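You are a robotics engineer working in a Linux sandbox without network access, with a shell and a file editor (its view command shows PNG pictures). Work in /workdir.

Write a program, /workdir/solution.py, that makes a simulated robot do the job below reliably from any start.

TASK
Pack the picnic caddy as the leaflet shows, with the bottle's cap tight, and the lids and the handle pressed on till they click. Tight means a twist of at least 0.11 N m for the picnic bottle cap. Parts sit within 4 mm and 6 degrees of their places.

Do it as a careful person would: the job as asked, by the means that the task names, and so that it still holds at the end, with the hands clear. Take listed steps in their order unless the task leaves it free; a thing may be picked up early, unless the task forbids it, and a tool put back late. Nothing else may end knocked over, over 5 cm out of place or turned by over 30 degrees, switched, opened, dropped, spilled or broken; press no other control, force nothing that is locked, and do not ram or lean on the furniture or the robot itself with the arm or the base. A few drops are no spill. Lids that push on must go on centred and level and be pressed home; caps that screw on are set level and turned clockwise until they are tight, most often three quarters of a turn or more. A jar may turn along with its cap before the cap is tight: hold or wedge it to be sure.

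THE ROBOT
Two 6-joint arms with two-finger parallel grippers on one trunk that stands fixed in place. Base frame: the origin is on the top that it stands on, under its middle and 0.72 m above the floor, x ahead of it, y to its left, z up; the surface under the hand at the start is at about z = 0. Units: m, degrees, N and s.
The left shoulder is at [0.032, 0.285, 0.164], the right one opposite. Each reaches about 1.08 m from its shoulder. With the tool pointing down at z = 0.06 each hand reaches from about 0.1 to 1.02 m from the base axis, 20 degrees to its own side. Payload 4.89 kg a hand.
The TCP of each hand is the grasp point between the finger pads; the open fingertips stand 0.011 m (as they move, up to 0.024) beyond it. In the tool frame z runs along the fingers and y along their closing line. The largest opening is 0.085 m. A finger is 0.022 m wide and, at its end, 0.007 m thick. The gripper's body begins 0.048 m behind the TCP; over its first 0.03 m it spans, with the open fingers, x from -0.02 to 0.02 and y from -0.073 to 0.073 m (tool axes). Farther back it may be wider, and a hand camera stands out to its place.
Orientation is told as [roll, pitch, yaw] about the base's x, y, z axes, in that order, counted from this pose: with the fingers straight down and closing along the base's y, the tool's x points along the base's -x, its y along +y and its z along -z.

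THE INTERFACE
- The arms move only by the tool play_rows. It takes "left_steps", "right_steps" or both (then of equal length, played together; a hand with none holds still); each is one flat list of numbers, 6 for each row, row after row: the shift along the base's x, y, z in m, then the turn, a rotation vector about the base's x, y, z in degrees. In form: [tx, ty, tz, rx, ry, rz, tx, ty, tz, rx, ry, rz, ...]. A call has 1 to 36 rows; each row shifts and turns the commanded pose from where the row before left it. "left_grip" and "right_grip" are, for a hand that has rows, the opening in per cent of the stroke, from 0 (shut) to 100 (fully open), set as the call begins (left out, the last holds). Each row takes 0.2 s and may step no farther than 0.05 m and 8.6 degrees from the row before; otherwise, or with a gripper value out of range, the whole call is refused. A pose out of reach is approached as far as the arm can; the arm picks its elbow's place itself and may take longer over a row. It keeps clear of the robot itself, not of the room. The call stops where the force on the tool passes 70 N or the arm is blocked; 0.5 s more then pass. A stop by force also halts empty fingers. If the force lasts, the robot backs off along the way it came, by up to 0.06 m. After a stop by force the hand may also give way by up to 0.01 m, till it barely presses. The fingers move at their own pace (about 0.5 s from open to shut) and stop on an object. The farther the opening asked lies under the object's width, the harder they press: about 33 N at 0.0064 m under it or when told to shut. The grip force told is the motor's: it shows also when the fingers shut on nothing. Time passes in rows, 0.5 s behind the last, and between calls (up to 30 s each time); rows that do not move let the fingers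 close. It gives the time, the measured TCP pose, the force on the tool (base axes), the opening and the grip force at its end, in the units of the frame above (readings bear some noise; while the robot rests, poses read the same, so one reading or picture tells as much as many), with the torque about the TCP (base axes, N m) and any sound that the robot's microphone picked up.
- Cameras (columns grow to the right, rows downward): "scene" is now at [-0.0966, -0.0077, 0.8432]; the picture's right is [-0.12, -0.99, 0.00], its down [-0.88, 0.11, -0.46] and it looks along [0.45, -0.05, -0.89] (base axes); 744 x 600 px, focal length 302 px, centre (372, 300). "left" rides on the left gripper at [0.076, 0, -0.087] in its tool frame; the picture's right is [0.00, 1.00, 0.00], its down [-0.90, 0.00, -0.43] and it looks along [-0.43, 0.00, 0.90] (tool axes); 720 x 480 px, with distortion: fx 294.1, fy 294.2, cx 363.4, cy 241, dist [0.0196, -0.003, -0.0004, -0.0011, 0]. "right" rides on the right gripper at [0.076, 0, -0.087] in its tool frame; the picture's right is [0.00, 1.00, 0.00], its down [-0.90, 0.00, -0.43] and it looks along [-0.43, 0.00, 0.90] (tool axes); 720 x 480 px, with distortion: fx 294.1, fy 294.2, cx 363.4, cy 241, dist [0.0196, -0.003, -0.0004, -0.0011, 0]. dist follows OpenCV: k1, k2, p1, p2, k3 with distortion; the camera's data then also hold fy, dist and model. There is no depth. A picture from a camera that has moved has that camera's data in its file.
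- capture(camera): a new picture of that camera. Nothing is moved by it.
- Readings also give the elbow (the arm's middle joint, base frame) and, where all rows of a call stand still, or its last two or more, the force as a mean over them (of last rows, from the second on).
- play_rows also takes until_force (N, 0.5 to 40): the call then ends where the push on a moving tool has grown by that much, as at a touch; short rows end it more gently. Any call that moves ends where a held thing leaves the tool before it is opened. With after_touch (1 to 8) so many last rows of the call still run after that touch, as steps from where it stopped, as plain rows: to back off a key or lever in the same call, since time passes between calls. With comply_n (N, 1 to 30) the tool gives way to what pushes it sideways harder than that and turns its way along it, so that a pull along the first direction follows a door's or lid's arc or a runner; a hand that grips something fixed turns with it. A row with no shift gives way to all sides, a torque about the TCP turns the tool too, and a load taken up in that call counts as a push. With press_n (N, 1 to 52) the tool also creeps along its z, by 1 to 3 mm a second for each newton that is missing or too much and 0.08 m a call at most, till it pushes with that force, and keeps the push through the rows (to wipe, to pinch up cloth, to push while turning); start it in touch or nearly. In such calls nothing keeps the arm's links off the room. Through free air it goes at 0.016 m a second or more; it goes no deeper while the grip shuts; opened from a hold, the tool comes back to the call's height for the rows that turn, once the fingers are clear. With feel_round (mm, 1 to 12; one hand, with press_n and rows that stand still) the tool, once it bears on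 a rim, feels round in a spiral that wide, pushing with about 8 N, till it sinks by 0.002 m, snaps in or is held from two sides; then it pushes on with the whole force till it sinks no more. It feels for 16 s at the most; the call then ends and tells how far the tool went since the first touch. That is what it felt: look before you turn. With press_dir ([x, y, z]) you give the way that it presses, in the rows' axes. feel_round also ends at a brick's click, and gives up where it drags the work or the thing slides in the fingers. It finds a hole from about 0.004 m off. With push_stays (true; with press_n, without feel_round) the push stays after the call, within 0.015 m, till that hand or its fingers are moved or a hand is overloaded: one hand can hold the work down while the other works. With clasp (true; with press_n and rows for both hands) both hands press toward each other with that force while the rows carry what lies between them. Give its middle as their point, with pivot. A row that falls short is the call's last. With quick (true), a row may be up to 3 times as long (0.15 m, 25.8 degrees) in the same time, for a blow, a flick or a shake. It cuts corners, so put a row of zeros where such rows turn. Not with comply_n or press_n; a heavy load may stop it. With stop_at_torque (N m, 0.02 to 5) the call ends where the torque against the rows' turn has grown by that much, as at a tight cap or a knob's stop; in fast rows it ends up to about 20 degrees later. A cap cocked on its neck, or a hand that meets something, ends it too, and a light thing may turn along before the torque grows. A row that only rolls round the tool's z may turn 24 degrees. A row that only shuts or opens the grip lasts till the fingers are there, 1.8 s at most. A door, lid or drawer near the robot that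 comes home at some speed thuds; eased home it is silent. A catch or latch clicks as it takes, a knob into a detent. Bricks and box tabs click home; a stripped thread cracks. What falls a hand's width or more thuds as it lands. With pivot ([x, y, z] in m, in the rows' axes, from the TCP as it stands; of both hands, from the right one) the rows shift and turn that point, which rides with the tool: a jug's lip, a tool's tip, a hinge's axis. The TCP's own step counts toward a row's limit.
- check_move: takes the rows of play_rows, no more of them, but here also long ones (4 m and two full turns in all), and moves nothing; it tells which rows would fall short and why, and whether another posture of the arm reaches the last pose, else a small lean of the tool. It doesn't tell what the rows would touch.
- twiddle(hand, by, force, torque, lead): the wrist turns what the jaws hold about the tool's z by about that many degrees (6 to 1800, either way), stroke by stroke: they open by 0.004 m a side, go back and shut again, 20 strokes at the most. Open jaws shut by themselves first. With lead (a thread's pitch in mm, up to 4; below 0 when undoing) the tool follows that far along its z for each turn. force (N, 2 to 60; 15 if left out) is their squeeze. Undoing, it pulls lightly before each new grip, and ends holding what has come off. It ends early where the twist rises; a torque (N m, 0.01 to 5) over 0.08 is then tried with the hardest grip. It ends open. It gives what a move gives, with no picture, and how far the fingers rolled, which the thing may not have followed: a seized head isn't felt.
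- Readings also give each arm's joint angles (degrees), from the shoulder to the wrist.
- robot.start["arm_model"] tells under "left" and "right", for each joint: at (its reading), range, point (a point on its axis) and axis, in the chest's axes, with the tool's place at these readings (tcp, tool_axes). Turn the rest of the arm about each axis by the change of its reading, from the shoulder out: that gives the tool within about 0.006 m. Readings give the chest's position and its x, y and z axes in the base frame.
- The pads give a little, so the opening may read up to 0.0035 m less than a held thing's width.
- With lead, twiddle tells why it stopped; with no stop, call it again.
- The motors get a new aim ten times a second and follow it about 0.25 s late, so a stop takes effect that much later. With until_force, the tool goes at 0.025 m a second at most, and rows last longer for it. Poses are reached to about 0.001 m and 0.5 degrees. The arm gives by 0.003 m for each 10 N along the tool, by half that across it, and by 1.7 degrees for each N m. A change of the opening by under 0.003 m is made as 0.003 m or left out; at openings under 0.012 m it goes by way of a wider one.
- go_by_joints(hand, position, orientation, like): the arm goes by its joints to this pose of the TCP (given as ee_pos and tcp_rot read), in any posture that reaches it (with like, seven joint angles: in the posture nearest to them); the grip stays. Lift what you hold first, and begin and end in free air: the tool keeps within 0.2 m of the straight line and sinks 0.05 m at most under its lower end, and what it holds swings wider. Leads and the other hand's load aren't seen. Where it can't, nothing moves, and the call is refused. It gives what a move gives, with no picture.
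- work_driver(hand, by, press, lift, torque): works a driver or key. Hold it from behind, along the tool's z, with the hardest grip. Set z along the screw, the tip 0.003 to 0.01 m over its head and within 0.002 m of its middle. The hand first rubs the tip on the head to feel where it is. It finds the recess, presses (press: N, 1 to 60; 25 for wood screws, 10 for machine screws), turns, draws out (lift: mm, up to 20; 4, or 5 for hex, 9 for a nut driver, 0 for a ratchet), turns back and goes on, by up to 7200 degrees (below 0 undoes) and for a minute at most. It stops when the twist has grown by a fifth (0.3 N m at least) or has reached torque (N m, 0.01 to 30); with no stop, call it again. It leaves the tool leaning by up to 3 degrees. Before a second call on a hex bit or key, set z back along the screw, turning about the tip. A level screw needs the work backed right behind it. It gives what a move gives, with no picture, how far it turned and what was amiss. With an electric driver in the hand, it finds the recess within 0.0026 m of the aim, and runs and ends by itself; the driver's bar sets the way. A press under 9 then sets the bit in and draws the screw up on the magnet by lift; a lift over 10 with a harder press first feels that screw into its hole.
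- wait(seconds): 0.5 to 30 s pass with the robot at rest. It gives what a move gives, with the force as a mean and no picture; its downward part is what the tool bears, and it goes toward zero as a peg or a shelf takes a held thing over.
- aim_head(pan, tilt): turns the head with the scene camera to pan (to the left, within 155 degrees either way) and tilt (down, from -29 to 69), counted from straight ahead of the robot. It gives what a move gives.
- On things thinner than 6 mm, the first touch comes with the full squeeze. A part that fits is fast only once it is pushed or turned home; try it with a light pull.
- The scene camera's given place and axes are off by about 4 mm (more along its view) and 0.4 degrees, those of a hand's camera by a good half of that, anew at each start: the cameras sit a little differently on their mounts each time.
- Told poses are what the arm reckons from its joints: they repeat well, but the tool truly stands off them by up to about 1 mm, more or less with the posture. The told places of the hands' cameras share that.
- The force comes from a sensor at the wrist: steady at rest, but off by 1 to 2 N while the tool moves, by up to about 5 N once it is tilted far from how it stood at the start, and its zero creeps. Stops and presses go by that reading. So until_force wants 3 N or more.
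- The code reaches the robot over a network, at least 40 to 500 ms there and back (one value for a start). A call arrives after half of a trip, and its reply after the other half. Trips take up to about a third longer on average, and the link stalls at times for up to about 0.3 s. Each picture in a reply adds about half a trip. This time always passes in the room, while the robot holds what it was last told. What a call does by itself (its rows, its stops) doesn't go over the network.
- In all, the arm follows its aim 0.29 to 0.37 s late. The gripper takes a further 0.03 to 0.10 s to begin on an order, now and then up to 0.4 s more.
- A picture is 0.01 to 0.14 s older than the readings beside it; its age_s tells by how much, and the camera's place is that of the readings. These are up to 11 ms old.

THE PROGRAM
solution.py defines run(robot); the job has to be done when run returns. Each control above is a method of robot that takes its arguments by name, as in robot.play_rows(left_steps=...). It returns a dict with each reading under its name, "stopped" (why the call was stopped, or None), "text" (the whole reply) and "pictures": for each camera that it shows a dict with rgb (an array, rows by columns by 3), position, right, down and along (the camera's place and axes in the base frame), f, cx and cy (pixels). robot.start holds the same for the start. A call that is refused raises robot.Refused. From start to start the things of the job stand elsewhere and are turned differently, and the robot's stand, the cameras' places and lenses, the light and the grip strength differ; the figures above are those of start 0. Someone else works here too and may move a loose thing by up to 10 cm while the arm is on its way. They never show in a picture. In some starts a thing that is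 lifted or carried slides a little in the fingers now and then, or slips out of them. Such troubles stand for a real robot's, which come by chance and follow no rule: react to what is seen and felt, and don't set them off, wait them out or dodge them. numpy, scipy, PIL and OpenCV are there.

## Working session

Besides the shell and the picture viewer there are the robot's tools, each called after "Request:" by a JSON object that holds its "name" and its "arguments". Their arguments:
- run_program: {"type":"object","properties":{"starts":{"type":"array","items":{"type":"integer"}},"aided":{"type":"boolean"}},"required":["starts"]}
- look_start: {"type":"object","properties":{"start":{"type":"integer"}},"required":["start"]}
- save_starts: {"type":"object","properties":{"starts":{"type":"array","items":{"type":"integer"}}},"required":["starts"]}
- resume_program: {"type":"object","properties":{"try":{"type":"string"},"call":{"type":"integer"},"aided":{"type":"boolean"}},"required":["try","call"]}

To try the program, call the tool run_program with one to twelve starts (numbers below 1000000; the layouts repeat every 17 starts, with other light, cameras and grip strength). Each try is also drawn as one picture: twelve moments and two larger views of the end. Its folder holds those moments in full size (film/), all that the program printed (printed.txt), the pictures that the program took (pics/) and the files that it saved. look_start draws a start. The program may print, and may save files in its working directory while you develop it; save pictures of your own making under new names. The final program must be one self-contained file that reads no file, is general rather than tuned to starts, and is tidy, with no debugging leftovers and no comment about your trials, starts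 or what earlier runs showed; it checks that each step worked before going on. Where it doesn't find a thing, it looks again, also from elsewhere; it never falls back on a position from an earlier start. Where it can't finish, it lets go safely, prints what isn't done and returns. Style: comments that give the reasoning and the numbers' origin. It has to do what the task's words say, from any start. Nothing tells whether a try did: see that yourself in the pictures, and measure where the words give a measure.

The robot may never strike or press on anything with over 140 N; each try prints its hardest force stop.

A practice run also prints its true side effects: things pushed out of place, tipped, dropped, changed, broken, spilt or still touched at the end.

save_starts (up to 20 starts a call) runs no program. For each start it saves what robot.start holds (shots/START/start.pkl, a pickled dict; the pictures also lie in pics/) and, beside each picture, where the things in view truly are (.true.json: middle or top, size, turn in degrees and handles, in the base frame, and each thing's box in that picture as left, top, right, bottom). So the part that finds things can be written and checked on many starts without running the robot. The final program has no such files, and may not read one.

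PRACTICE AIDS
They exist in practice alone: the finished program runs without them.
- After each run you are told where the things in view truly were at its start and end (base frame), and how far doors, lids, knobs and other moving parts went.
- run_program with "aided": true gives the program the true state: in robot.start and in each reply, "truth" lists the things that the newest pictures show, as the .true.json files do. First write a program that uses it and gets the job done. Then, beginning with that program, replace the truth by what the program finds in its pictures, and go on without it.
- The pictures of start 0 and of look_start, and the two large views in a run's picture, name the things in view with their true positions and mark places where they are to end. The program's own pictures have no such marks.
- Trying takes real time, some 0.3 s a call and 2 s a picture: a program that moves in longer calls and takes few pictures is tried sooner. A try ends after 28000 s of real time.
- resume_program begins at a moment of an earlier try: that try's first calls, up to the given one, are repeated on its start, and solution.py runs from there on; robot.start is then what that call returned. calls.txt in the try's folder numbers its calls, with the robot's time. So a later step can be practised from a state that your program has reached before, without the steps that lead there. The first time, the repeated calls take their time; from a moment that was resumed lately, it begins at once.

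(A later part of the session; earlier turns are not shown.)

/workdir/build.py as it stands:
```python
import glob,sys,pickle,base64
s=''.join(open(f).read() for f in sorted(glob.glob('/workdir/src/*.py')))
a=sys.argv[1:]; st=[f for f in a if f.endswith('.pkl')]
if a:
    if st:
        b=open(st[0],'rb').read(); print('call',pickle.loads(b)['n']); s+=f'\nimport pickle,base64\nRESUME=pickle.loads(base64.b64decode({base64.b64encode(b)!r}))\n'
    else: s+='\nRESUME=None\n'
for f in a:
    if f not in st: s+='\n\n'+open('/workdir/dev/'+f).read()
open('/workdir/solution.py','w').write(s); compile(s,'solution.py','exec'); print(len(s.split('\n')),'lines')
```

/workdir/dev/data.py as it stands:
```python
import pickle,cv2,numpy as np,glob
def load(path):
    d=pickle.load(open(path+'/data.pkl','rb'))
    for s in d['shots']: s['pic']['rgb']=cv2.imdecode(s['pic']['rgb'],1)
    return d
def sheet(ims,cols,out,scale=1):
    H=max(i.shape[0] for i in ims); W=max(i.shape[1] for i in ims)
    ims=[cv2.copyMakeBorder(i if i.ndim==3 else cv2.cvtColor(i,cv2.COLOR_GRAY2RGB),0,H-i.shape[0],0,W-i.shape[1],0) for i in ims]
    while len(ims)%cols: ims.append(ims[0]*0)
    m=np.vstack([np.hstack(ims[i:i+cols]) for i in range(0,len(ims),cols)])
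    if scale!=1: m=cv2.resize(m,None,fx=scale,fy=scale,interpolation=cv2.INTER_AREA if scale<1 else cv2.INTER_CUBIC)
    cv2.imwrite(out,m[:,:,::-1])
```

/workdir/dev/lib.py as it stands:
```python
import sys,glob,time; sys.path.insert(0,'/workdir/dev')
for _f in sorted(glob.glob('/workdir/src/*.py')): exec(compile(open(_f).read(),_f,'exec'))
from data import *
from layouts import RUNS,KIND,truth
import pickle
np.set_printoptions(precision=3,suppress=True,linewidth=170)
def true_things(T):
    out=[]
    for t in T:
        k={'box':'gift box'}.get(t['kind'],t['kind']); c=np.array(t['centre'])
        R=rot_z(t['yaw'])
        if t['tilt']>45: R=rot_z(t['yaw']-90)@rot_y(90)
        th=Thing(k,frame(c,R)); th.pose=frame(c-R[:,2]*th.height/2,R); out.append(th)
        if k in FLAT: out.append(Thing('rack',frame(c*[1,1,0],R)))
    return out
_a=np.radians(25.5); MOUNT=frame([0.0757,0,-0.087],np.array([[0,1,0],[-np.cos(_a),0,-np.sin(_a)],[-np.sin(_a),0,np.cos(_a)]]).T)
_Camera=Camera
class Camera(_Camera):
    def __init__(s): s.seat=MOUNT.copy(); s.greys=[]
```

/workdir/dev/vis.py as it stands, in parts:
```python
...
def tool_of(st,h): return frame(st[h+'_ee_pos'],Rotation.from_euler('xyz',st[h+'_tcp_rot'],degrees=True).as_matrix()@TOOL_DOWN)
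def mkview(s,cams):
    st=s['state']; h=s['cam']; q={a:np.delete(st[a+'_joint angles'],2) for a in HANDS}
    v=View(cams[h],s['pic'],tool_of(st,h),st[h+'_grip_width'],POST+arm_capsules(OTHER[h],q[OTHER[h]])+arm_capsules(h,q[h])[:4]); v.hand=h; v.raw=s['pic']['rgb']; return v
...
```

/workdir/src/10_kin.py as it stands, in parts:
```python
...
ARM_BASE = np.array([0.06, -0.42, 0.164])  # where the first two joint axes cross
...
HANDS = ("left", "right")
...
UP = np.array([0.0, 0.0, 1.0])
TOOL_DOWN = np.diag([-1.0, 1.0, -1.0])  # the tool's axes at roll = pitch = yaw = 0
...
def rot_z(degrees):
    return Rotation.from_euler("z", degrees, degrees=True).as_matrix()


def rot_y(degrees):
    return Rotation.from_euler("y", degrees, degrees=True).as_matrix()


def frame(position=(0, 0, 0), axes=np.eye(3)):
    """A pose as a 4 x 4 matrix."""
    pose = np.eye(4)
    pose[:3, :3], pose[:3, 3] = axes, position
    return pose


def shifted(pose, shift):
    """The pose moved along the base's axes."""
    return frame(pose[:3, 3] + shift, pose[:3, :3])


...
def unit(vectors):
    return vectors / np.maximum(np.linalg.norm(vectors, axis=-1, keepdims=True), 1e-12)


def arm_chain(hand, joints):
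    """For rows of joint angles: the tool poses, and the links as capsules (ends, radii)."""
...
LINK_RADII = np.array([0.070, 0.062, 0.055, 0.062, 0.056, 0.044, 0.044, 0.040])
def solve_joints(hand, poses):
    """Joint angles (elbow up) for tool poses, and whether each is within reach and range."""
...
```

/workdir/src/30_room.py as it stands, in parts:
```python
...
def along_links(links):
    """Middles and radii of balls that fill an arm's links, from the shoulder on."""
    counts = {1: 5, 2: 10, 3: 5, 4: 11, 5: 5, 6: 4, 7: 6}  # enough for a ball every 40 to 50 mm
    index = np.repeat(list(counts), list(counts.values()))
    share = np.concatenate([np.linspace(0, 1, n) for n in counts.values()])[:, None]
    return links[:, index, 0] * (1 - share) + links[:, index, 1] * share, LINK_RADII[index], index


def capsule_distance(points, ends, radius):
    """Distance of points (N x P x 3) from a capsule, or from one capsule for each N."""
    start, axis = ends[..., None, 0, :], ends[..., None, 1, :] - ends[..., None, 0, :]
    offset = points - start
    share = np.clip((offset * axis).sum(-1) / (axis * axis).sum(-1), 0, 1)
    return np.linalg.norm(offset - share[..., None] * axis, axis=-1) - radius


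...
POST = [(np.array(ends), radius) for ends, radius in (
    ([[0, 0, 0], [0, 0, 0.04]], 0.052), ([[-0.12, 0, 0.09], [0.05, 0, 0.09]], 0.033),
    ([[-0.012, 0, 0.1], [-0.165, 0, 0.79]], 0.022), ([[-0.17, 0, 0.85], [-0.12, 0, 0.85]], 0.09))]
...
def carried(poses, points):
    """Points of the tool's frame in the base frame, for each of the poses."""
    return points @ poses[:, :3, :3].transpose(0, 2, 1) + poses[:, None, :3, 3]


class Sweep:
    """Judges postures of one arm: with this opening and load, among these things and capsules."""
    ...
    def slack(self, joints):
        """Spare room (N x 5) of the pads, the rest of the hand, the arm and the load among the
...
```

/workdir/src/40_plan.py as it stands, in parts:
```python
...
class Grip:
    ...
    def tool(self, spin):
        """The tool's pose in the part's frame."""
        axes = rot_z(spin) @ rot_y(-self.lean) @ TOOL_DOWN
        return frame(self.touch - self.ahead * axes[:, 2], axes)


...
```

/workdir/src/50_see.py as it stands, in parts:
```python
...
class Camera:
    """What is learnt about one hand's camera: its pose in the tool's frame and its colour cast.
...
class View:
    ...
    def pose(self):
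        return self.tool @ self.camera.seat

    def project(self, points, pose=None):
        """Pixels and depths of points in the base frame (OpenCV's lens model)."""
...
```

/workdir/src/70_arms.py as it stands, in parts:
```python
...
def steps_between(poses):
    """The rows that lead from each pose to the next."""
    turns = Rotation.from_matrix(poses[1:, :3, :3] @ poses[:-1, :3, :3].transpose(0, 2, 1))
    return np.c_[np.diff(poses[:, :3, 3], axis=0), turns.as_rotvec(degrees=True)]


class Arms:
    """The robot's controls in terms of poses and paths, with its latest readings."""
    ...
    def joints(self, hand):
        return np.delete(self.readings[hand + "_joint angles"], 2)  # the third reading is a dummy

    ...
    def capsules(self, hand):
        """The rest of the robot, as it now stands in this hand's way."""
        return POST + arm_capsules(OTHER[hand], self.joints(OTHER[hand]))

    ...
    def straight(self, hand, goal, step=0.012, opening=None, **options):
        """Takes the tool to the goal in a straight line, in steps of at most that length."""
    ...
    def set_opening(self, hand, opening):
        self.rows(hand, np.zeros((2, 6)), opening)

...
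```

Request:
{"name": "run_program", "arguments": {"starts": [52,53,54,64]}}

```text
start 52: the program ran to its end; ended at 450 s after 300 calls; force stops 0; side effects: picnic beaker is still touched; picture: runs/024_start52/film.png
truly, at the start (base frame, m): picnic caddy middle [0.409, -0.218, 0.018], turned -178.0 degrees; small picnic tub middle [0.12, -0.075, 0.025], turned 101.0 degrees; medium picnic tub middle [0.349, 0.121, 0.03], turned -72.0 degrees; large picnic tub middle [0.421, 0.303, 0.035], turned 23.0 degrees; picnic bottle middle [0.581, -0.327, 0.083], turned -168.0 degrees; picnic beaker middle [0.175, -0.519, 0.034], turned 170.0 degrees; picnic beaker middle [0.52, -0.04, 0.034], turned -69.0 degrees; picnic fork middle [0.282, -0.556, 0.074], turned -90.0 degrees; picnic spoon middle [0.278, -0.504, 0.073], turned -90.0 degrees; small tub lid middle [0.47, 0.097, 0.007], turned -95.0 degrees; medium tub lid middle [0.328, -0.052, 0.007], turned -73.0 degrees; large tub lid middle [0.253, 0.118, 0.007], turned 6.0 degrees; picnic bottle cap middle [0.182, -0.323, 0.011], turned -147.0 degrees; caddy handle middle [0.42, -0.55, 0.108], turned -90.0 degrees; leaflet middle [0.681, 0.017, 0.133], turned -91.0 degrees; picnic gift box middle [0.71, -0.7, 0.105], turned -86.0 degrees
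truly, at the end (base frame, m): picnic caddy middle [0.408, -0.218, 0.018], turned -178.0 degrees; small picnic tub middle [0.12, -0.075, 0.025], turned 101.0 degrees; medium picnic tub middle [0.349, 0.121, 0.03], turned -72.0 degrees; large picnic tub middle [0.421, 0.303, 0.035], turned 23.0 degrees; picnic bottle middle [0.489, -0.255, 0.089], turned -162.0 degrees; picnic beaker middle [0.175, -0.521, 0.119], turned 170.0 degrees; picnic beaker middle [0.33, -0.26, 0.04], turned -90.0 degrees; picnic fork middle [0.282, -0.556, 0.074], turned -90.0 degrees; picnic spoon middle [0.278, -0.504, 0.073], turned -90.0 degrees; small tub lid middle [0.47, 0.097, 0.007], turned -95.0 degrees; medium tub lid middle [0.328, -0.052, 0.007], turned -73.0 degrees; large tub lid middle [0.253, 0.118, 0.007], turned 6.0 degrees; picnic bottle cap middle [0.489, -0.255, 0.165], turned -146.0 degrees; caddy handle middle [0.42, -0.55, 0.108], turned -90.0 degrees
Setback: there is no way to carry the beaker to its place.
Setback: there is no way to carry the beaker to its place.
Setback: there is no way to carry the beaker to its place.
Setback: there is no way to carry the beaker to its place.
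Setback: there is no way to carry the beaker to its place.
Setback: there is no way to carry the beaker to its place.
Setback: there is no way to carry the beaker to its place.
Setback: there is no way to carry the beaker to its place.
Not done: pack the beaker, pack the spoon, pack the fork, pack the small tub, pack the medium tub, pack the large tub, pack the small lid, press the small lid home, pack the medium lid, press the medium lid home, pack the large lid, press the large lid home, pack the handle, press the handle home.
calls 300 shots 52 sim 445s real 490s

start 53: the program ran to its end; ended at 766 s after 394 calls; force stops 0; side effects: none; picture: runs/024_start53/film.png
truly, at the start (base frame, m): picnic caddy middle [0.37, 0.005, 0.018], turned 176.0 degrees; small picnic tub middle [0.215, -0.136, 0.025], turned 15.0 degrees; medium picnic tub middle [0.392, 0.465, 0.03], turned -51.0 degrees; large picnic tub middle [0.353, 0.282, 0.035], turned -25.0 degrees; picnic beaker middle [0.558, -0.292, 0.034], turned -50.0 degrees; picnic beaker middle [0.21, 0.163, 0.034], turned 81.0 degrees; picnic fork middle [0.282, -0.406, 0.074], turned -90.0 degrees; picnic spoon middle [0.278, -0.354, 0.073], turned -90.0 degrees; small tub lid middle [0.445, 0.294, 0.007], turned 113.0 degrees; medium tub lid middle [0.278, 0.425, 0.007], turned -129.0 degrees; large tub lid middle [0.219, 0.264, 0.007], turned -47.0 degrees; picnic bottle cap middle [0.145, -0.301, 0.011], turned 32.0 degrees; caddy handle middle [0.42, -0.4, 0.108], turned -90.0 degrees; leaflet middle [0.67, 0.257, 0.133], turned -91.0 degrees
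truly, at the end (base frame, m): picnic caddy middle [0.37, 0.005, 0.018], turned 176.0 degrees; small picnic tub middle [0.454, 0.04, 0.031], turned 41.0 degrees; medium picnic tub middle [0.373, 0.048, 0.036], turned -45.0 degrees; large picnic tub middle [0.294, 0.055, 0.041], turned -20.0 degrees; picnic bottle middle [0.448, -0.042, 0.089], turned -20.0 degrees; picnic beaker middle [0.288, -0.029, 0.077], turned 34.0 degrees; picnic beaker middle [0.288, -0.029, 0.04], turned 67.0 degrees; picnic fork middle [0.388, -0.046, 0.075], turned 176.0 degrees; picnic spoon middle [0.345, -0.044, 0.074], turned 176.0 degrees; small tub lid middle [0.454, 0.04, 0.053], turned 109.0 degrees; medium tub lid middle [0.373, 0.048, 0.063], turned -133.0 degrees; large tub lid middle [0.294, 0.055, 0.073], turned -131.0 degrees; picnic bottle cap middle [0.448, -0.042, 0.165], turned 39.0 degrees; caddy handle middle [0.37, 0.005, 0.11], turned 176.0 degrees
Setback: the beaker is not where it was.
The caddy is packed.
calls 394 shots 88 sim 766s real 728s

start 54: the program ran to its end; ended at 763 s after 384 calls; force stops 0; side effects: none; picture: runs/024_start54/film.png
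truly, at the start (base frame, m): picnic caddy middle [0.319, -0.044, 0.018], turned 10.0 degrees; small picnic tub middle [0.429, 0.129, 0.025], turned 90.0 degrees; medium picnic tub middle [0.346, 0.328, 0.03], turned 117.0 degrees; large picnic tub middle [0.305, 0.138, 0.035], turned -92.0 degrees; picnic bottle middle [0.424, -0.203, 0.083], turned -100.0 degrees; picnic beaker middle [0.511, 0.047, 0.034], turned 131.0 degrees; picnic fork middle [0.282, -0.456, 0.074], turned -90.0 degrees; picnic spoon middle [0.278, -0.404, 0.073], turned -90.0 degrees; small tub lid middle [0.505, 0.223, 0.007], turned 86.0 degrees; medium tub lid middle [0.18, 0.139, 0.007], turned 2.0 degrees; large tub lid middle [0.173, 0.296, 0.007], turned 1.0 degrees; picnic bottle cap middle [0.315, -0.29, 0.011], turned 23.0 degrees; caddy handle middle [0.42, -0.45, 0.108], turned -90.0 degrees; leaflet middle [0.668, 0.211, 0.133], turned -92.0 degrees; picnic gift box middle [0.71, -0.6, 0.105], turned -86.0 degrees
truly, at the end (base frame, m): picnic caddy middle [0.319, -0.044, 0.018], turned 10.0 degrees; small picnic tub middle [0.247, -0.1, 0.031], turned -121.0 degrees; medium picnic tub middle [0.326, -0.087, 0.036], turned 76.0 degrees; large picnic tub middle [0.406, -0.072, 0.041], turned -42.0 degrees; picnic bottle middle [0.234, -0.017, 0.089], turned -76.0 degrees; picnic beaker middle [0.39, 0.009, 0.077], turned 176.0 degrees; picnic beaker middle [0.39, 0.009, 0.04], turned 121.0 degrees; picnic fork middle [0.289, 0.001, 0.075], turned 9.0 degrees; picnic spoon middle [0.332, 0.01, 0.074], turned 9.0 degrees; small tub lid middle [0.247, -0.1, 0.053], turned 156.0 degrees; medium tub lid middle [0.326, -0.087, 0.063], turned 111.0 degrees; large tub lid middle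 [0.406, -0.072, 0.073], turned -10.0 degrees; picnic bottle cap middle [0.234, -0.017, 0.165], turned 3.0 degrees; caddy handle middle [0.319, -0.044, 0.11], turned 10.0 degrees
The caddy is packed.
calls 384 shots 86 sim 763s real 742s

start 64: the program ran to its end; ended at 782 s after 390 calls; force stops 0; side effects: none; picture: runs/024_start64/film.png
truly, at the start (base frame, m): picnic caddy middle [0.361, 0.029, 0.018], turned 179.0 degrees; small picnic tub middle [0.237, -0.1, 0.025], turned 21.0 degrees; medium picnic tub middle [0.134, 0.08, 0.03], turned -110.0 degrees; large picnic tub middle [0.302, 0.384, 0.035], turned -107.0 degrees; picnic bottle middle [0.518, -0.215, 0.027], turned 70.0 degrees; picnic beaker middle [0.494, -0.135, 0.034], turned 166.0 degrees; picnic beaker middle [0.346, 0.161, 0.034], turned 172.0 degrees; picnic spoon middle [0.228, -0.354, 0.073], turned -90.0 degrees; small tub lid middle [0.28, 0.257, 0.007], turned -105.0 degrees; medium tub lid middle [0.53, -0.079, 0.007], turned -90.0 degrees; picnic bottle cap middle [0.454, -0.304, 0.011], turned 84.0 degrees; caddy handle middle [0.37, -0.4, 0.108], turned -90.0 degrees; leaflet middle [0.622, 0.244, 0.133], turned -86.0 degrees
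truly, at the end (base frame, m): picnic caddy middle [0.361, 0.029, 0.018], turned 179.0 degrees; medium picnic tub middle [0.362, 0.072, 0.036], turned -51.0 degrees; large picnic tub middle [0.283, 0.075, 0.041], turned -39.0 degrees; picnic bottle middle [0.441, -0.012, 0.089], turned 115.0 degrees; picnic beaker middle [0.281, -0.008, 0.077], turned -145.0 degrees; picnic beaker middle [0.281, -0.009, 0.04], turned 171.0 degrees; picnic fork middle [0.382, -0.022, 0.075], turned 179.0 degrees; picnic spoon middle [0.339, -0.022, 0.074], turned 179.0 degrees; small tub lid middle [0.443, 0.07, 0.053], turned 24.0 degrees; medium tub lid middle [0.362, 0.072, 0.063], turned 50.0 degrees; large tub lid middle [0.283, 0.075, 0.073], turned -46.0 degrees; picnic bottle cap middle [0.441, -0.012, 0.165], turned 134.0 degrees; caddy handle middle [0.361, 0.029, 0.11], turned 179.0 degrees
The caddy is packed.
calls 390 shots 86 sim 782s real 761s
```

```bash
cd /workdir && ./sm 024 | cut -c1-1500; grep -n "== pack the beaker" runs/024_start52/log.txt | head -3; awk '/== pack the beaker/{c++} c>=2' runs/024_start52/log.txt | cut -c1-220 | head -50; grep -c . runs/024_start52/calls.txt; tail -30 runs/024_start52/calls.txt | cut -c1-200
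```

```text
-- runs/024_start52
bottle <r0> z0;cap <l0> z0;tighten the cap <r0> turned 210 sank 0.89 TNone turned 534 sank 4.09 TNone turned 721 sank 5.29 Tone;beaker <r0> z0;beaker <r20> <r20> <r-20> <r-20> <r-45> !!there is no way to carry the beaker to its place;beaker LEANT !!there is no way to carry the beaker to its place;beaker LEANT !!there is no way to carry the beaker to its place;beaker LEANT !!there is no way to carry the beaker to its place;beaker LEANT !!there is no way to carry the beaker to its place;beaker LEANT !!there is no way to carry the beaker to its place;beaker LEANT !!there is no way to carry the beaker to its place !!there is no way to carry the beaker to its place
-- runs/024_start53
bottle <r0> z0;cap <l0> z0;tighten the cap <r0> turned 209 sank 2.00 TNone turned 534 sank 4.50 TNone turned 719 sank 5.80 Tone;beaker <l0> z0;beaker <r0> !!the beaker is not where it was;beaker <r0> z1;spoon <r0> z0;fork <r0> z0;small tub <r0> z1;medium tub <l0> z0;large tub <l0> z0;small lid <l0> z1 (snap@25);medium lid <r0> z2 (snap@15);large lid <r0> z2 (snap@15);handle <r10> z3 (snap@15)
-- runs/024_start54
bottle <r0> z0;cap <l0> z0;tighten the cap <r0> turned 84 sank 0.32 TNone turned 408 sank 3.42 TNone turned 730 sank 6.12 Tone;beaker <l0> z1;beaker <r20> z0;spoon <r0> z0;fork <r0> z0;small tub <r0> z0;medium tub <l0> z25 z0;large tub <l0> z0;small lid <l0> z1 (snap@15);medium lid <r0> z1 (snap@15);large lid <r0> z1 (snap@25);handle <r10> z2 (snap@35)
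-- runs/024_start64
bottle <r60> z4;cap <l0> z0;tighten the cap <r0> turned 227 sank 2.00 TNone turned 557 sank 4.80 TNone turned 719 sank 5.30 Tone;beaker <l0> z0;beaker <r0> z0;spoon <l0> z0;fork <l0> z0;small tub <r0> z28 z2;medium tub <l0> z0;large tub <l20> z1;small lid <l15> z2 (snap@25);medium lid <l0> z1 (snap@15);large lid <r0> z1 (snap@25);handle <r10> z2 (snap@35)
241:== pack the beaker
284:== pack the beaker
309:== pack the beaker
== pack the beaker
#191 t=393 play_ r n=2 {'right_grip': 100.0} p=[ 329.8 -260.7  128. ] F=[-0.7  0.6  0.4] T=[-0.07 -0.1  -0.02] w=85.3/0   
   plan right lean 20 cost 2.23
#193 t=394 play_ r n=2 {'right_grip': 100.0} p=[ 329.8 -260.7  128. ] F=[-0.6  0.4  0.3] T=[-0.05 -0.1  -0.02] w=85.3/0   
   plan right lean 20 cost 2.23
#195 t=396 play_ r n=2 {'right_grip': 100.0} p=[ 329.8 -260.7  128. ] F=[-0.8  0.3  0.5] T=[-0.04 -0.11 -0.03] w=85.3/0   
   plan right lean -20 cost 3.0
#197 t=397 play_ r n=2 {'right_grip': 100.0} p=[ 329.8 -260.7  128. ] F=[-0.3  0.5  0.3] T=[-0.06 -0.05 -0.02] w=85.3/0   
   plan right lean -20 cost 3.0
#199 t=399 play_ r n=2 {'right_grip': 100.0} p=[ 329.8 -260.7  128. ] F=[-0.6  0.3  0.4] T=[-0.04 -0.08 -0.02] w=85.3/0   
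   plan right lean -45 cost 3.11
#201 t=404 play_ r n=20  p=[ 176.5 -527.7  123.7] F=[-0.9  2.2  1.7] T=[-0.48 -0.15 -0.09] w=85.3/0   
     off [ 0.53 -0.17  0.27] [-0.25  0.25 -0.12]
#202 capture right shot50
     fit beaker d=[ 0.58 -0.54  0.  ] r=[0. 0. 0.] share=0.92 n=80 
#203 t=406 play_ r n=3  p=[ 176.5 -527.6  108.6] F=[-1.3  1.5  1.5] T=[-0.4  -0.2  -0.14] w=85.3/0   
     off [-0.05  0.47  0.17] [-0.23  0.18 -0.19]
#204 capture right shot51
     fit beaker d=[0.11 0.42 0.  ] r=[0. 0. 0.] share=0.90 n=80 
#205 t=409 play_ r n=10 {'until_force': 6, 'right_grip': 89.412} p=[ 176.4 -527.7   67.6] F=[-0.3  2.   1.9] T=[-0.49 -0.1   0.  ] w=76.3/0   
     off [-0.25 -0.05 -0.83] [ 0.17 -0.4   0.38]
#206 t=410 play_ r n=2 {'right_grip': 54.118} p=[ 176.5 -527.9   67.9] F=[-0.2  1.9  2. ] T=[-0.46 -0.09 -0.01] w=53.9/38   
#207 t=413 play_ r n=8  p=[ 176.6 -527.7  123.3] F=[-0.2  2.5  0.7] T=[-0.45 -0.07 -0.02] w=53.9/38   
     off [0.1 0.2 0.4] [0. 0. 0.]
SETBACK there is no way to carry the beaker to its place
== pack the beaker
#220 t=419 play_ r n=6  p=[ 176.3 -529.9  153. ] F=[-2.  -4.7 -4.1] T=[-0.61 -0.11 -0.01] w=53.9/38  {'right hand out of reach, approached as far as the arm can': "row 4 (row 4: the arm would meet the robot's body; short
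SETBACK there is no way to carry the beaker to its place
== pack the beaker
#233 t=424 play_ r n=6  p=[ 176.3 -529.9  153.1] F=[-2.2 -4.8 -4. ] T=[-0.58 -0.13 -0.04] w=53.9/38  {'right hand out of reach, approached as far as the arm can': "row 1 (row 1: the arm would meet the robot's body; short
SETBACK there is no way to carry the beaker to its place
== pack the beaker
#246 t=429 play_ r n=6  p=[ 176.3 -529.9  153.1] F=[-2.  -4.6 -4.1] T=[-0.59 -0.09  0.  ] w=53.9/38  {'right hand out of reach, approached as far as the arm can': "row 1 (row 1: the arm would meet the robot's body; short
SETBACK there is no way to carry the beaker to its place
== pack the beaker
#259 t=434 play_ r n=6  p=[ 176.3 -529.9  153.2] F=[-2.  -4.7 -3.7] T=[-0.58 -0.09  0.  ] w=53.9/38  {'right hand out of reach, approached as far as the arm can': "row 1 (row 1: the arm would meet the robot's body; short
SETBACK there is no way to carry the beaker to its place
== pack the beaker
#272 t=440 play_ r n=6  p=[ 176.3 -529.9  153.2] F=[-2.1 -4.8 -3.6] T=[-0.57 -0.11 -0.02] w=53.9/38  {'right hand out of reach, approached as far as the arm can': "row 1 (row 1: the arm would meet the robot's body; short
SETBACK there is no way to carry the beaker to its place
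== pack the beaker
#285 t=445 play_ r n=6  p=[ 176.3 -529.9  153.2] F=[-2.  -4.7 -3.6] T=[-0.54 -0.09 -0.01] w=53.9/38  {'right hand out of reach, approached as far as the arm can': "row 1 (row 1: the arm would meet the robot's body; short
SETBACK there is no way to carry the beaker to its place
SETBACK there is no way to carry the beaker to its place
300
271 438.7 s check_move
272 439.6 s play_rows
273 439.9 s check_move
274 440.3 s check_move
275 440.6 s check_move
276 440.9 s check_move
277 441.3 s check_move
278 441.7 s check_move
279 442.0 s check_move
280 442.3 s check_move
281 442.7 s check_move
282 443.1 s check_move
283 443.6 s check_move
284 443.9 s check_move
285 444.8 s play_rows
286 445.2 s check_move
287 445.5 s check_move
288 445.9 s check_move
289 446.1 s check_move
290 446.5 s check_move
291 446.9 s check_move
292 447.3 s check_move
293 447.6 s check_move
294 448.0 s check_move
295 448.4 s check_move
296 448.9 s check_move
297 449.2 s check_move
298 449.4 s check_move
299 449.6 s check_move
300 449.7 s check_move
```

View /workdir/runs/024_start52/film.png

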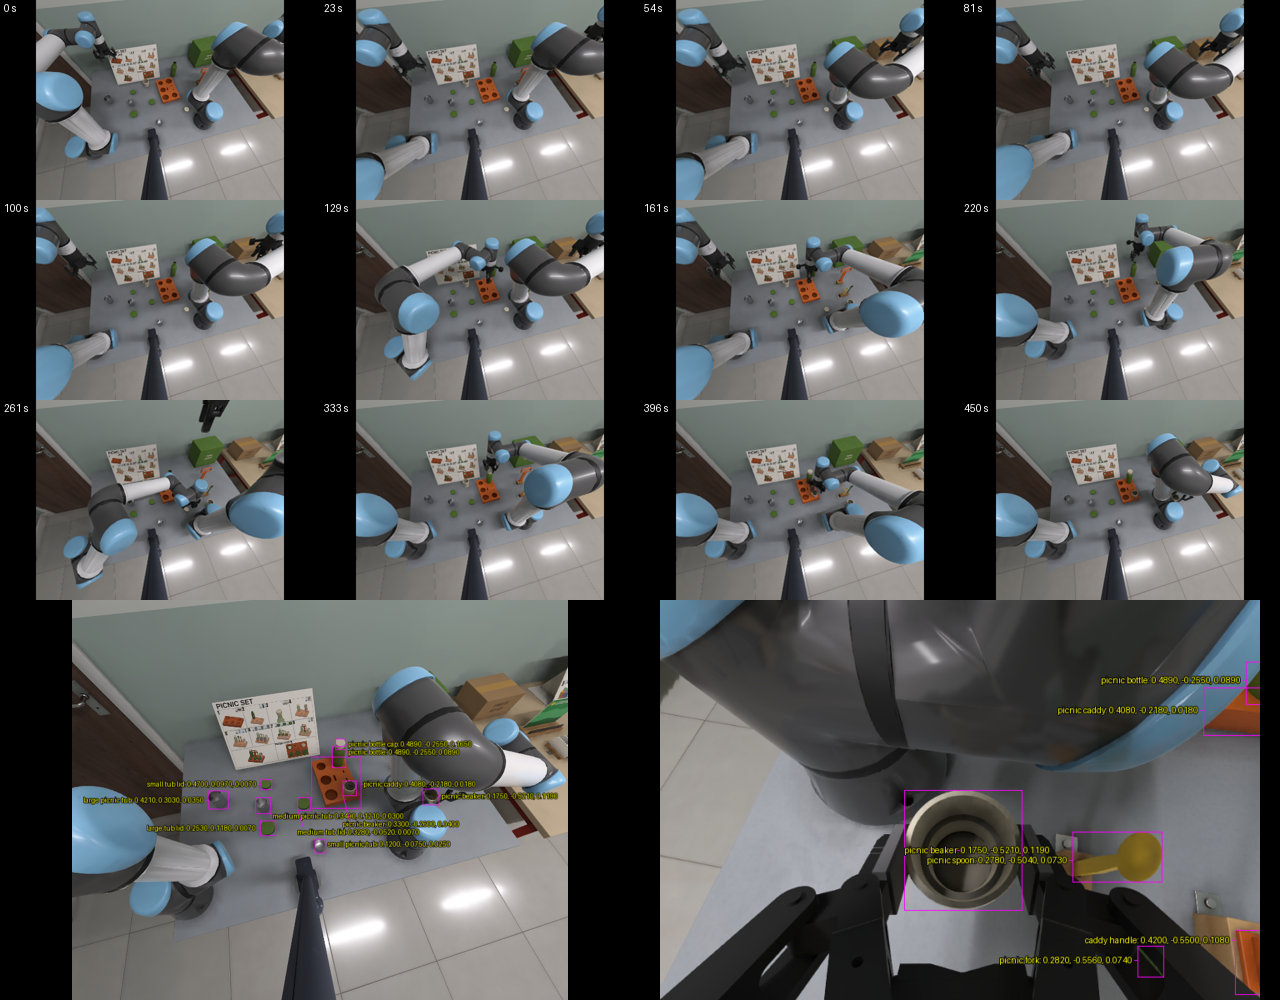

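```bash
cd /workdir && ls runs/024_start52/*.pkl; grep -A3 "^#220" runs/024_start52/log.txt | cut -c1-900; cd dev; cat > t_self.py <<'E'
from lib import *
from t_plan import *
R=pickle.load(open('/workdir/runs/024_start52/state14.pkl','rb')) if len(sys.argv)<2 else pickle.load(open(sys.argv[1],'rb'))
D=pickle.load(open('/workdir/runs/024_start52/data.pkl','rb'))['shots']
st=D[51]['state']; tool=tool_of(st,'right'); print(st['right_joint angles'],st['left_joint angles'])
for z in (0.068,0.108,0.123,0.14,0.153,0.17,0.2,0.25):
    T=tool.copy(); T[2,3]=z; J,ok=solve_joints('right',T); poses,links=arm_chain('right',J)
    s=Sweep('right',[],POST,0.054); pads,body=carried(poses,s.pads),carried(poses,s.body); balls,radii,index=along_links(links)
    print(z,J[0].round(0),ok,'slack',s.slack(J)[0]*1000)
    for l in range(3): print('     link',l,'pads %.0f body %.0f'%(capsule_distance(pads,links[:,l],LINK_RADII[l]).min()*1000,capsule_distance(body,links[:,l],LINK_RADII[l]).min()*1000),[int((capsule_distance(balls[:,index==i],links[:,l],LINK_RADII[l])-LINK_RADII[i]).min()*1000) for i in (5,6,7)])
print(links[0])
E
python t_self.py /workdir/runs/024_start52/state14.pkl 2>&1 | head -60
```

```text
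runs/024_start52/data.pkl
runs/024_start52/state14.pkl
runs/024_start52/state15.pkl
runs/024_start52/state16.pkl
runs/024_start52/state17.pkl
runs/024_start52/state18.pkl
#220 t=419 play_ r n=6  p=[ 176.3 -529.9  153. ] F=[-2.  -4.7 -4.1] T=[-0.61 -0.11 -0.01] w=53.9/38  {'right hand out of reach, approached as far as the arm can': "row 4 (row 4: the arm would meet the robot's body; short by 0.011 m and 0.0 degrees)", 'the right upper arm leant on something, up to 14 N': ''} 
SETBACK there is no way to carry the beaker to its place
== pack the beaker
#233 t=424 play_ r n=6  p=[ 176.3 -529.9  153.1] F=[-2.2 -4.8 -4. ] T=[-0.58 -0.13 -0.04] w=53.9/38  {'right hand out of reach, approached as far as the arm can': "row 1 (row 1: the arm would meet the robot's body; short by 0.011 m and 0.0 degrees)", 'the right upper arm leant on something, up to 7 N': ''} 
Traceback (most recent call last):
  File "/workdir/dev/t_self.py", line 5, in <module>
    st=D[51]['state']; tool=tool_of(st,'right'); print(st['right_joint angles'],st['left_joint angles'])
                            ^^^^^^^
NameError: name 'tool_of' is not defined
```

```bash
cd /workdir/dev && sed -i '1s/.*/from vis import */' t_self.py && python t_self.py 2>&1 | head -60; cat vis.py | head -50
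```

```text
[-87.4, -15.2, 0.0, 140.0, 80.3, 95.3, -5.0] [-19.6, -8.1, 0.0, 32.1, 24.1, 90.2, -129.0]
0.068 [-87. -10. 144.  90.  95.  -5.] [ True] slack [25. 25. 25. 25. 25.]
     link 0 pads 51 body 59 [136, 167, 116]
     link 1 pads 71 body 34 [150, 147, 89]
     link 2 pads 79 body 40 [132, 121, 97]
0.108 [-87. -15. 140.  80.  95.  -5.] [ True] slack [25. 25. 25. 25. 25.]
     link 0 pads 51 body 59 [160, 190, 117]
     link 1 pads 45 body 46 [174, 174, 90]
     link 2 pads 52 body 52 [152, 142, 98]
0.123 [-87. -17. 139.  77.  95.  -5.] [ True] slack [25. 25. 25. 25. 25.]
     link 0 pads 51 body 59 [170, 199, 118]
     link 1 pads 37 body 43 [185, 185, 92]
     link 2 pads 44 body 53 [160, 151, 100]
0.14 [-87. -19. 137.  74.  95.  -5.] [ True] slack [25.    25.    25.    25.    18.489]
     link 0 pads 51 body 59 [182, 211, 121]
     link 1 pads 30 body 42 [197, 197, 96]
     link 2 pads 37 body 52 [169, 160, 104]
0.153 [-87. -20. 135.  71.  95.  -5.] [ True] slack [25.    25.    25.    25.    15.012]
     link 0 pads 51 body 60 [191, 219, 124]
     link 1 pads 26 body 43 [206, 206, 100]
     link 2 pads 33 body 53 [177, 168, 108]
0.17 [-87. -21. 133.  68.  95.  -5.] [ True] slack [25.    25.    25.    25.    13.223]
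     link 0 pads 51 body 61 [203, 230, 128]
     link 1 pads 24 body 47 [219, 218, 107]
     link 2 pads 31 body 56 [186, 178, 114]
0.2 [-87. -23. 130.  62.  95.  -5.] [ True] slack [25.    25.    25.    25.    17.986]
     link 0 pads 53 body 70 [226, 250, 140]
     link 1 pads 29 body 59 [242, 240, 121]
     link 2 pads 36 body 67 [202, 195, 126]
0.25 [-87. -25. 123.  54.  95.  -5.] [ True] slack [25. 25. 25. 25. 25.]
     link 0 pads 70 body 95 [267, 283, 164]
     link 1 pads 55 body 91 [283, 275, 150]
     link 2 pads 57 body 89 [229, 221, 148]
[[[ 0.06  -0.42   0.004]
  [ 0.06  -0.42   0.174]]

 [[ 0.06  -0.42   0.164]
  [ 0.218 -0.413  0.164]]

 [[ 0.198 -0.414  0.164]
  [ 0.19  -0.237  0.55 ]]

 [[ 0.21  -0.236  0.55 ]
  [ 0.059 -0.243  0.55 ]]

 [[ 0.059 -0.243  0.55 ]
  [ 0.077 -0.646  0.49 ]]

 [[ 0.076 -0.63   0.492]
  [ 0.203 -0.624  0.492]]

 [[ 0.202 -0.61   0.506]
  [ 0.206 -0.696  0.422]]

 [[ 0.209 -0.71   0.436]
  [ 0.19  -0.605  0.33 ]]]
from lib import *
def tool_of(st,h): return frame(st[h+'_ee_pos'],Rotation.from_euler('xyz',st[h+'_tcp_rot'],degrees=True).as_matrix()@TOOL_DOWN)
def mkview(s,cams):
    st=s['state']; h=s['cam']; q={a:np.delete(st[a+'_joint angles'],2) for a in HANDS}
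    v=View(cams[h],s['pic'],tool_of(st,h),st[h+'_grip_width'],POST+arm_capsules(OTHER[h],q[OTHER[h]])+arm_capsules(h,q[h])[:4]); v.hand=h; v.raw=s['pic']['rgb']; return v
def survey_views(i):
    cams={h:Camera() for h in HANDS}
    return [mkview(s,cams) for s in load(RUNS[i])['shots'] if s['tag']=='survey' and s['cam']!='scene']
def overlay(v,things,sc=2,crop=None,only=None,mask=True):
    im=np.clip(v.rgb*130,0,255).astype(np.uint8)
    if mask: im[v.free_depth<5]=im[v.free_depth<5]*0.7+[0,0,50]
    im=cv2.resize(im,None,fx=sc,fy=sc,interpolation=cv2.INTER_CUBIC)
    for t in (only or things):
        if t.kind not in COLOUR_OF: continue
        P,px,n,seen=(a[0] for a in drawn(v,t.kind,t.pose[None]))
        if seen.sum(): seen[seen]=~hidden(apply(t.pose,P[seen]),v.pose[:3,3],things)
        for p,m in zip(px[seen],n[seen]):
            a=(p+0.5)*sc-0.5; cv2.line(im,(a*16).astype(int),((a+4*m)*16).astype(int),(255,0,255),1,cv2.LINE_AA,4)
    if crop is not None:
        c,w,h=crop; p=(v.project(np.array(c))[0]*sc).astype(int); x=np.clip(p[0]-w//2,0,im.shape[1]-w); y=np.clip(p[1]-h//2,0,im.shape[0]-h); im=im[y:y+h,x:x+w]
    return im
if __name__=='__main__':
    i=int(sys.argv[1]); V=survey_views(i); T=true_things(truth(i)); C=[t for t in T if t.kind=='caddy'][0]
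    for h in HANDS:
        t0=time.time(); P,s,n=fit(C,[v for v in V if v.hand==h],T,[10,10,0,0,0,3],(8,4,2,1.5),calibrate=True); print(h,P[:3,3],yaw_of(P),s,n,time.time()-t0)
    for t in T:
        if t.kind in COLOUR_OF:
            t0=time.time(); P,s,n=fit(t,V,T,[5,5,0,0,0,3]); r=rough_scores(t.kind,P[None],V,1.5,1)[0]
            print(f'{t.kind:12s}',(P[:3,3]-t.pose[:3,3])*1000,f'{wrap(yaw_of(P)-yaw_of(t.pose)):.1f} share {s:.2f} n {n} rough {r:.2f} t {time.time()-t0:.2f}'); t.pose=P
    sheet([overlay(V[k],T) for k in (1,4)],1,'/tmp/a.png')
```

```bash
cd /workdir/dev && cat > t_self2.py <<'E'
from vis import *
D=pickle.load(open('/workdir/runs/024_start52/data.pkl','rb'))['shots']
ims=[]
for k in (50,51):
    s=D[k]; s['pic']['rgb']=cv2.imdecode(s['pic']['rgb'],1); cams={'right':Camera()}; cams['right'].seat=s['seat']; v=mkview(s,cams)
    im=np.clip(v.rgb*130,0,255).astype(np.uint8).copy()
    J=np.delete(s['state']['right_joint angles'],2); links=arm_chain('right',J)[1][0]; a,b=links[1]; ax=unit(b-a); eye=v.pose[:3,3]
    for R,c in ((0.062,(255,0,0)),(0.07,(0,255,0)),(0.08,(0,0,255))):
        for t in np.arange(0,0.23,0.01):
            p=a+t*ax; d=eye-p; d-=ax*(d@ax); L=np.linalg.norm(d); u=d/L; w=np.cross(ax,u); cs=R/L
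            for sg in (1,-1):
                q=p+R*(cs*u+sg*np.sqrt(1-cs*cs)*w); px,dep=v.project(q)
                if dep>0.02: cv2.circle(im,px.astype(int),2 if round(t*100)%5 else 4,c,-1)
    ims.append(im)
sheet(ims,2,'/tmp/a.png',1)
E
python t_self2.py
```

```text
(no output)
```

View /tmp/a.png

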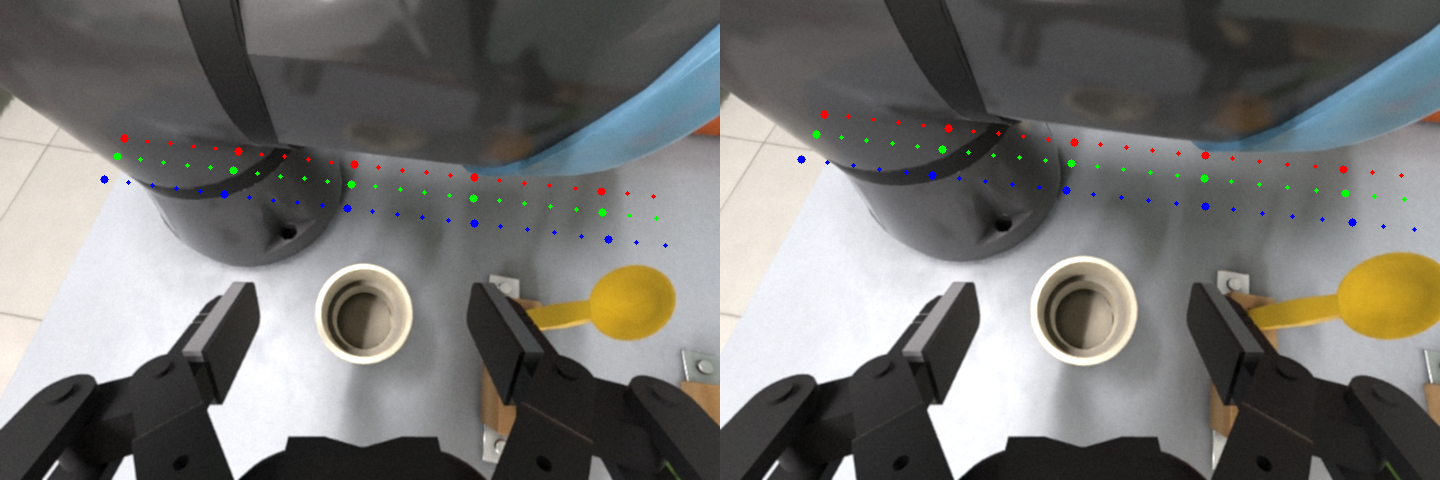

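```bash
cd /workdir && cat > dev/exp6.py <<'E'
def run(robot):
    arms=Arms(robot); rng=np.random.default_rng(1); out=[]
    for hand in HANDS:
        arms.straight(hand, shifted(arms.tool(hand), 0.12*UP), 0.03)
    arms.set_opening('right',0.054)
    for n in range(900):
        hand='right'; J0=arms.joints(hand)
        while True:
            mode=n%3
            if mode<2: r=rng.uniform(0.1,0.3); a=rng.uniform(-3.14,3.14); p=[ARM_BASE[0]+r*np.cos(a),ARM_BASE[1]+r*np.sin(a),rng.uniform(0.04,0.45)]
            else: p=[rng.uniform(-0.1,0.5),rng.uniform(-0.1,0.5),rng.uniform(0.04,0.5)]
            R=rot_z(rng.uniform(0,360))@rot_y(rng.uniform(-60,60))@TOOL_DOWN
            J,ok=solve_joints(hand,frame(p,R))
            if not ok[0]: continue
            s=Sweep(hand,[],arms.capsules(hand),0.054); s.ROBOT_DOUBT=0; s.AMPLE=0.2
            if -0.02<s.slack(J)[0,4]<0.03: break
        sh=1-(1-np.arange(1,37)/36)**2
        path=J0+sh[:,None]*(J[0]-J0)
        poses=np.array([arms.tool(hand),*arm_chain(hand,path)[0]])
        try: t=robot.check_move(right_steps=steps_between(poses).ravel().tolist())['text']
        except robot.Refused as e: t='REF '+str(e)
        out.append((path,arms.joints('left'),t))
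    pickle.dump(out,open('self.pkl','wb'))
    for o in out[:6]: print(o[2][:400])
E
python build.py hook.py exp6.py
```

```text
1864 lines
```

Request:
{"name": "run_program", "arguments": {"starts": [0], "aided": true}}

```text
start 0: the program ran to its end; ended at 181 s after 903 calls; force stops 0; side effects: none; picture: runs/025_start0/film.png
truly, at the start (base frame, m): picnic caddy middle [0.319, -0.074, 0.018], turned -92.0 degrees; small picnic tub middle [0.506, 0.133, 0.025], turned -103.0 degrees; medium picnic tub middle [0.292, 0.362, 0.03], turned 83.0 degrees; large picnic tub middle [0.217, 0.14, 0.035], turned -172.0 degrees; picnic bottle middle [0.164, -0.333, 0.083], turned 50.0 degrees; picnic beaker middle [0.501, -0.388, 0.034], turned -21.0 degrees; picnic beaker middle [0.475, -0.105, 0.034], turned 56.0 degrees; picnic fork middle [0.282, -0.406, 0.074], turned -90.0 degrees; picnic spoon middle [0.278, -0.354, 0.073], turned -90.0 degrees; small tub lid middle [0.322, 0.276, 0.007], turned -14.0 degrees; medium tub lid middle [0.41, 0.136, 0.007], turned -12.0 degrees; large tub lid middle [0.14, 0.3, 0.007], turned -66.0 degrees; picnic bottle cap middle [0.502, -0.269, 0.011], turned -84.0 degrees; caddy handle middle [0.42, -0.4, 0.108], turned -90.0 degrees; leaflet middle [0.675, 0.122, 0.133], turned -97.0 degrees; picnic gift box middle [0.71, -0.55, 0.105], turned -86.0 degrees
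truly, at the end (base frame, m): picnic caddy middle [0.319, -0.074, 0.018], turned -92.0 degrees; small picnic tub middle [0.506, 0.133, 0.025], turned -103.0 degrees; medium picnic tub middle [0.292, 0.362, 0.03], turned 83.0 degrees; large picnic tub middle [0.217, 0.14, 0.035], turned -172.0 degrees; picnic bottle middle [0.164, -0.333, 0.083], turned 50.0 degrees; picnic beaker middle [0.501, -0.388, 0.034], turned -21.0 degrees; picnic beaker middle [0.475, -0.105, 0.034], turned 56.0 degrees; picnic fork middle [0.282, -0.406, 0.074], turned -90.0 degrees; picnic spoon middle [0.278, -0.354, 0.073], turned -90.0 degrees; small tub lid middle [0.322, 0.276, 0.007], turned -14.0 degrees; medium tub lid middle [0.41, 0.136, 0.007], turned -12.0 degrees; large tub lid middle [0.14, 0.3, 0.007], turned -66.0 degrees; picnic bottle cap middle [0.502, -0.269, 0.011], turned -84.0 degrees; caddy handle middle [0.42, -0.4, 0.108], turned -90.0 degrees; leaflet middle [0.675, 0.122, 0.133], turned -97.0 degrees; picnic gift box middle [0.71, -0.55, 0.105], turned -86.0 degrees
every row is in reach
every row is in reach
right hand would fall short: row 20, 21, 22, 23, 24, 25, 26, 27, 28, 29, 30, 31, 32, 33, 34 (row 20: the arm would meet the other arm; short by 0.004 m and 1.0 degrees; no clear posture reaches the last pose from here)
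every row is in reach
every row is in reach
every row is in reach
```

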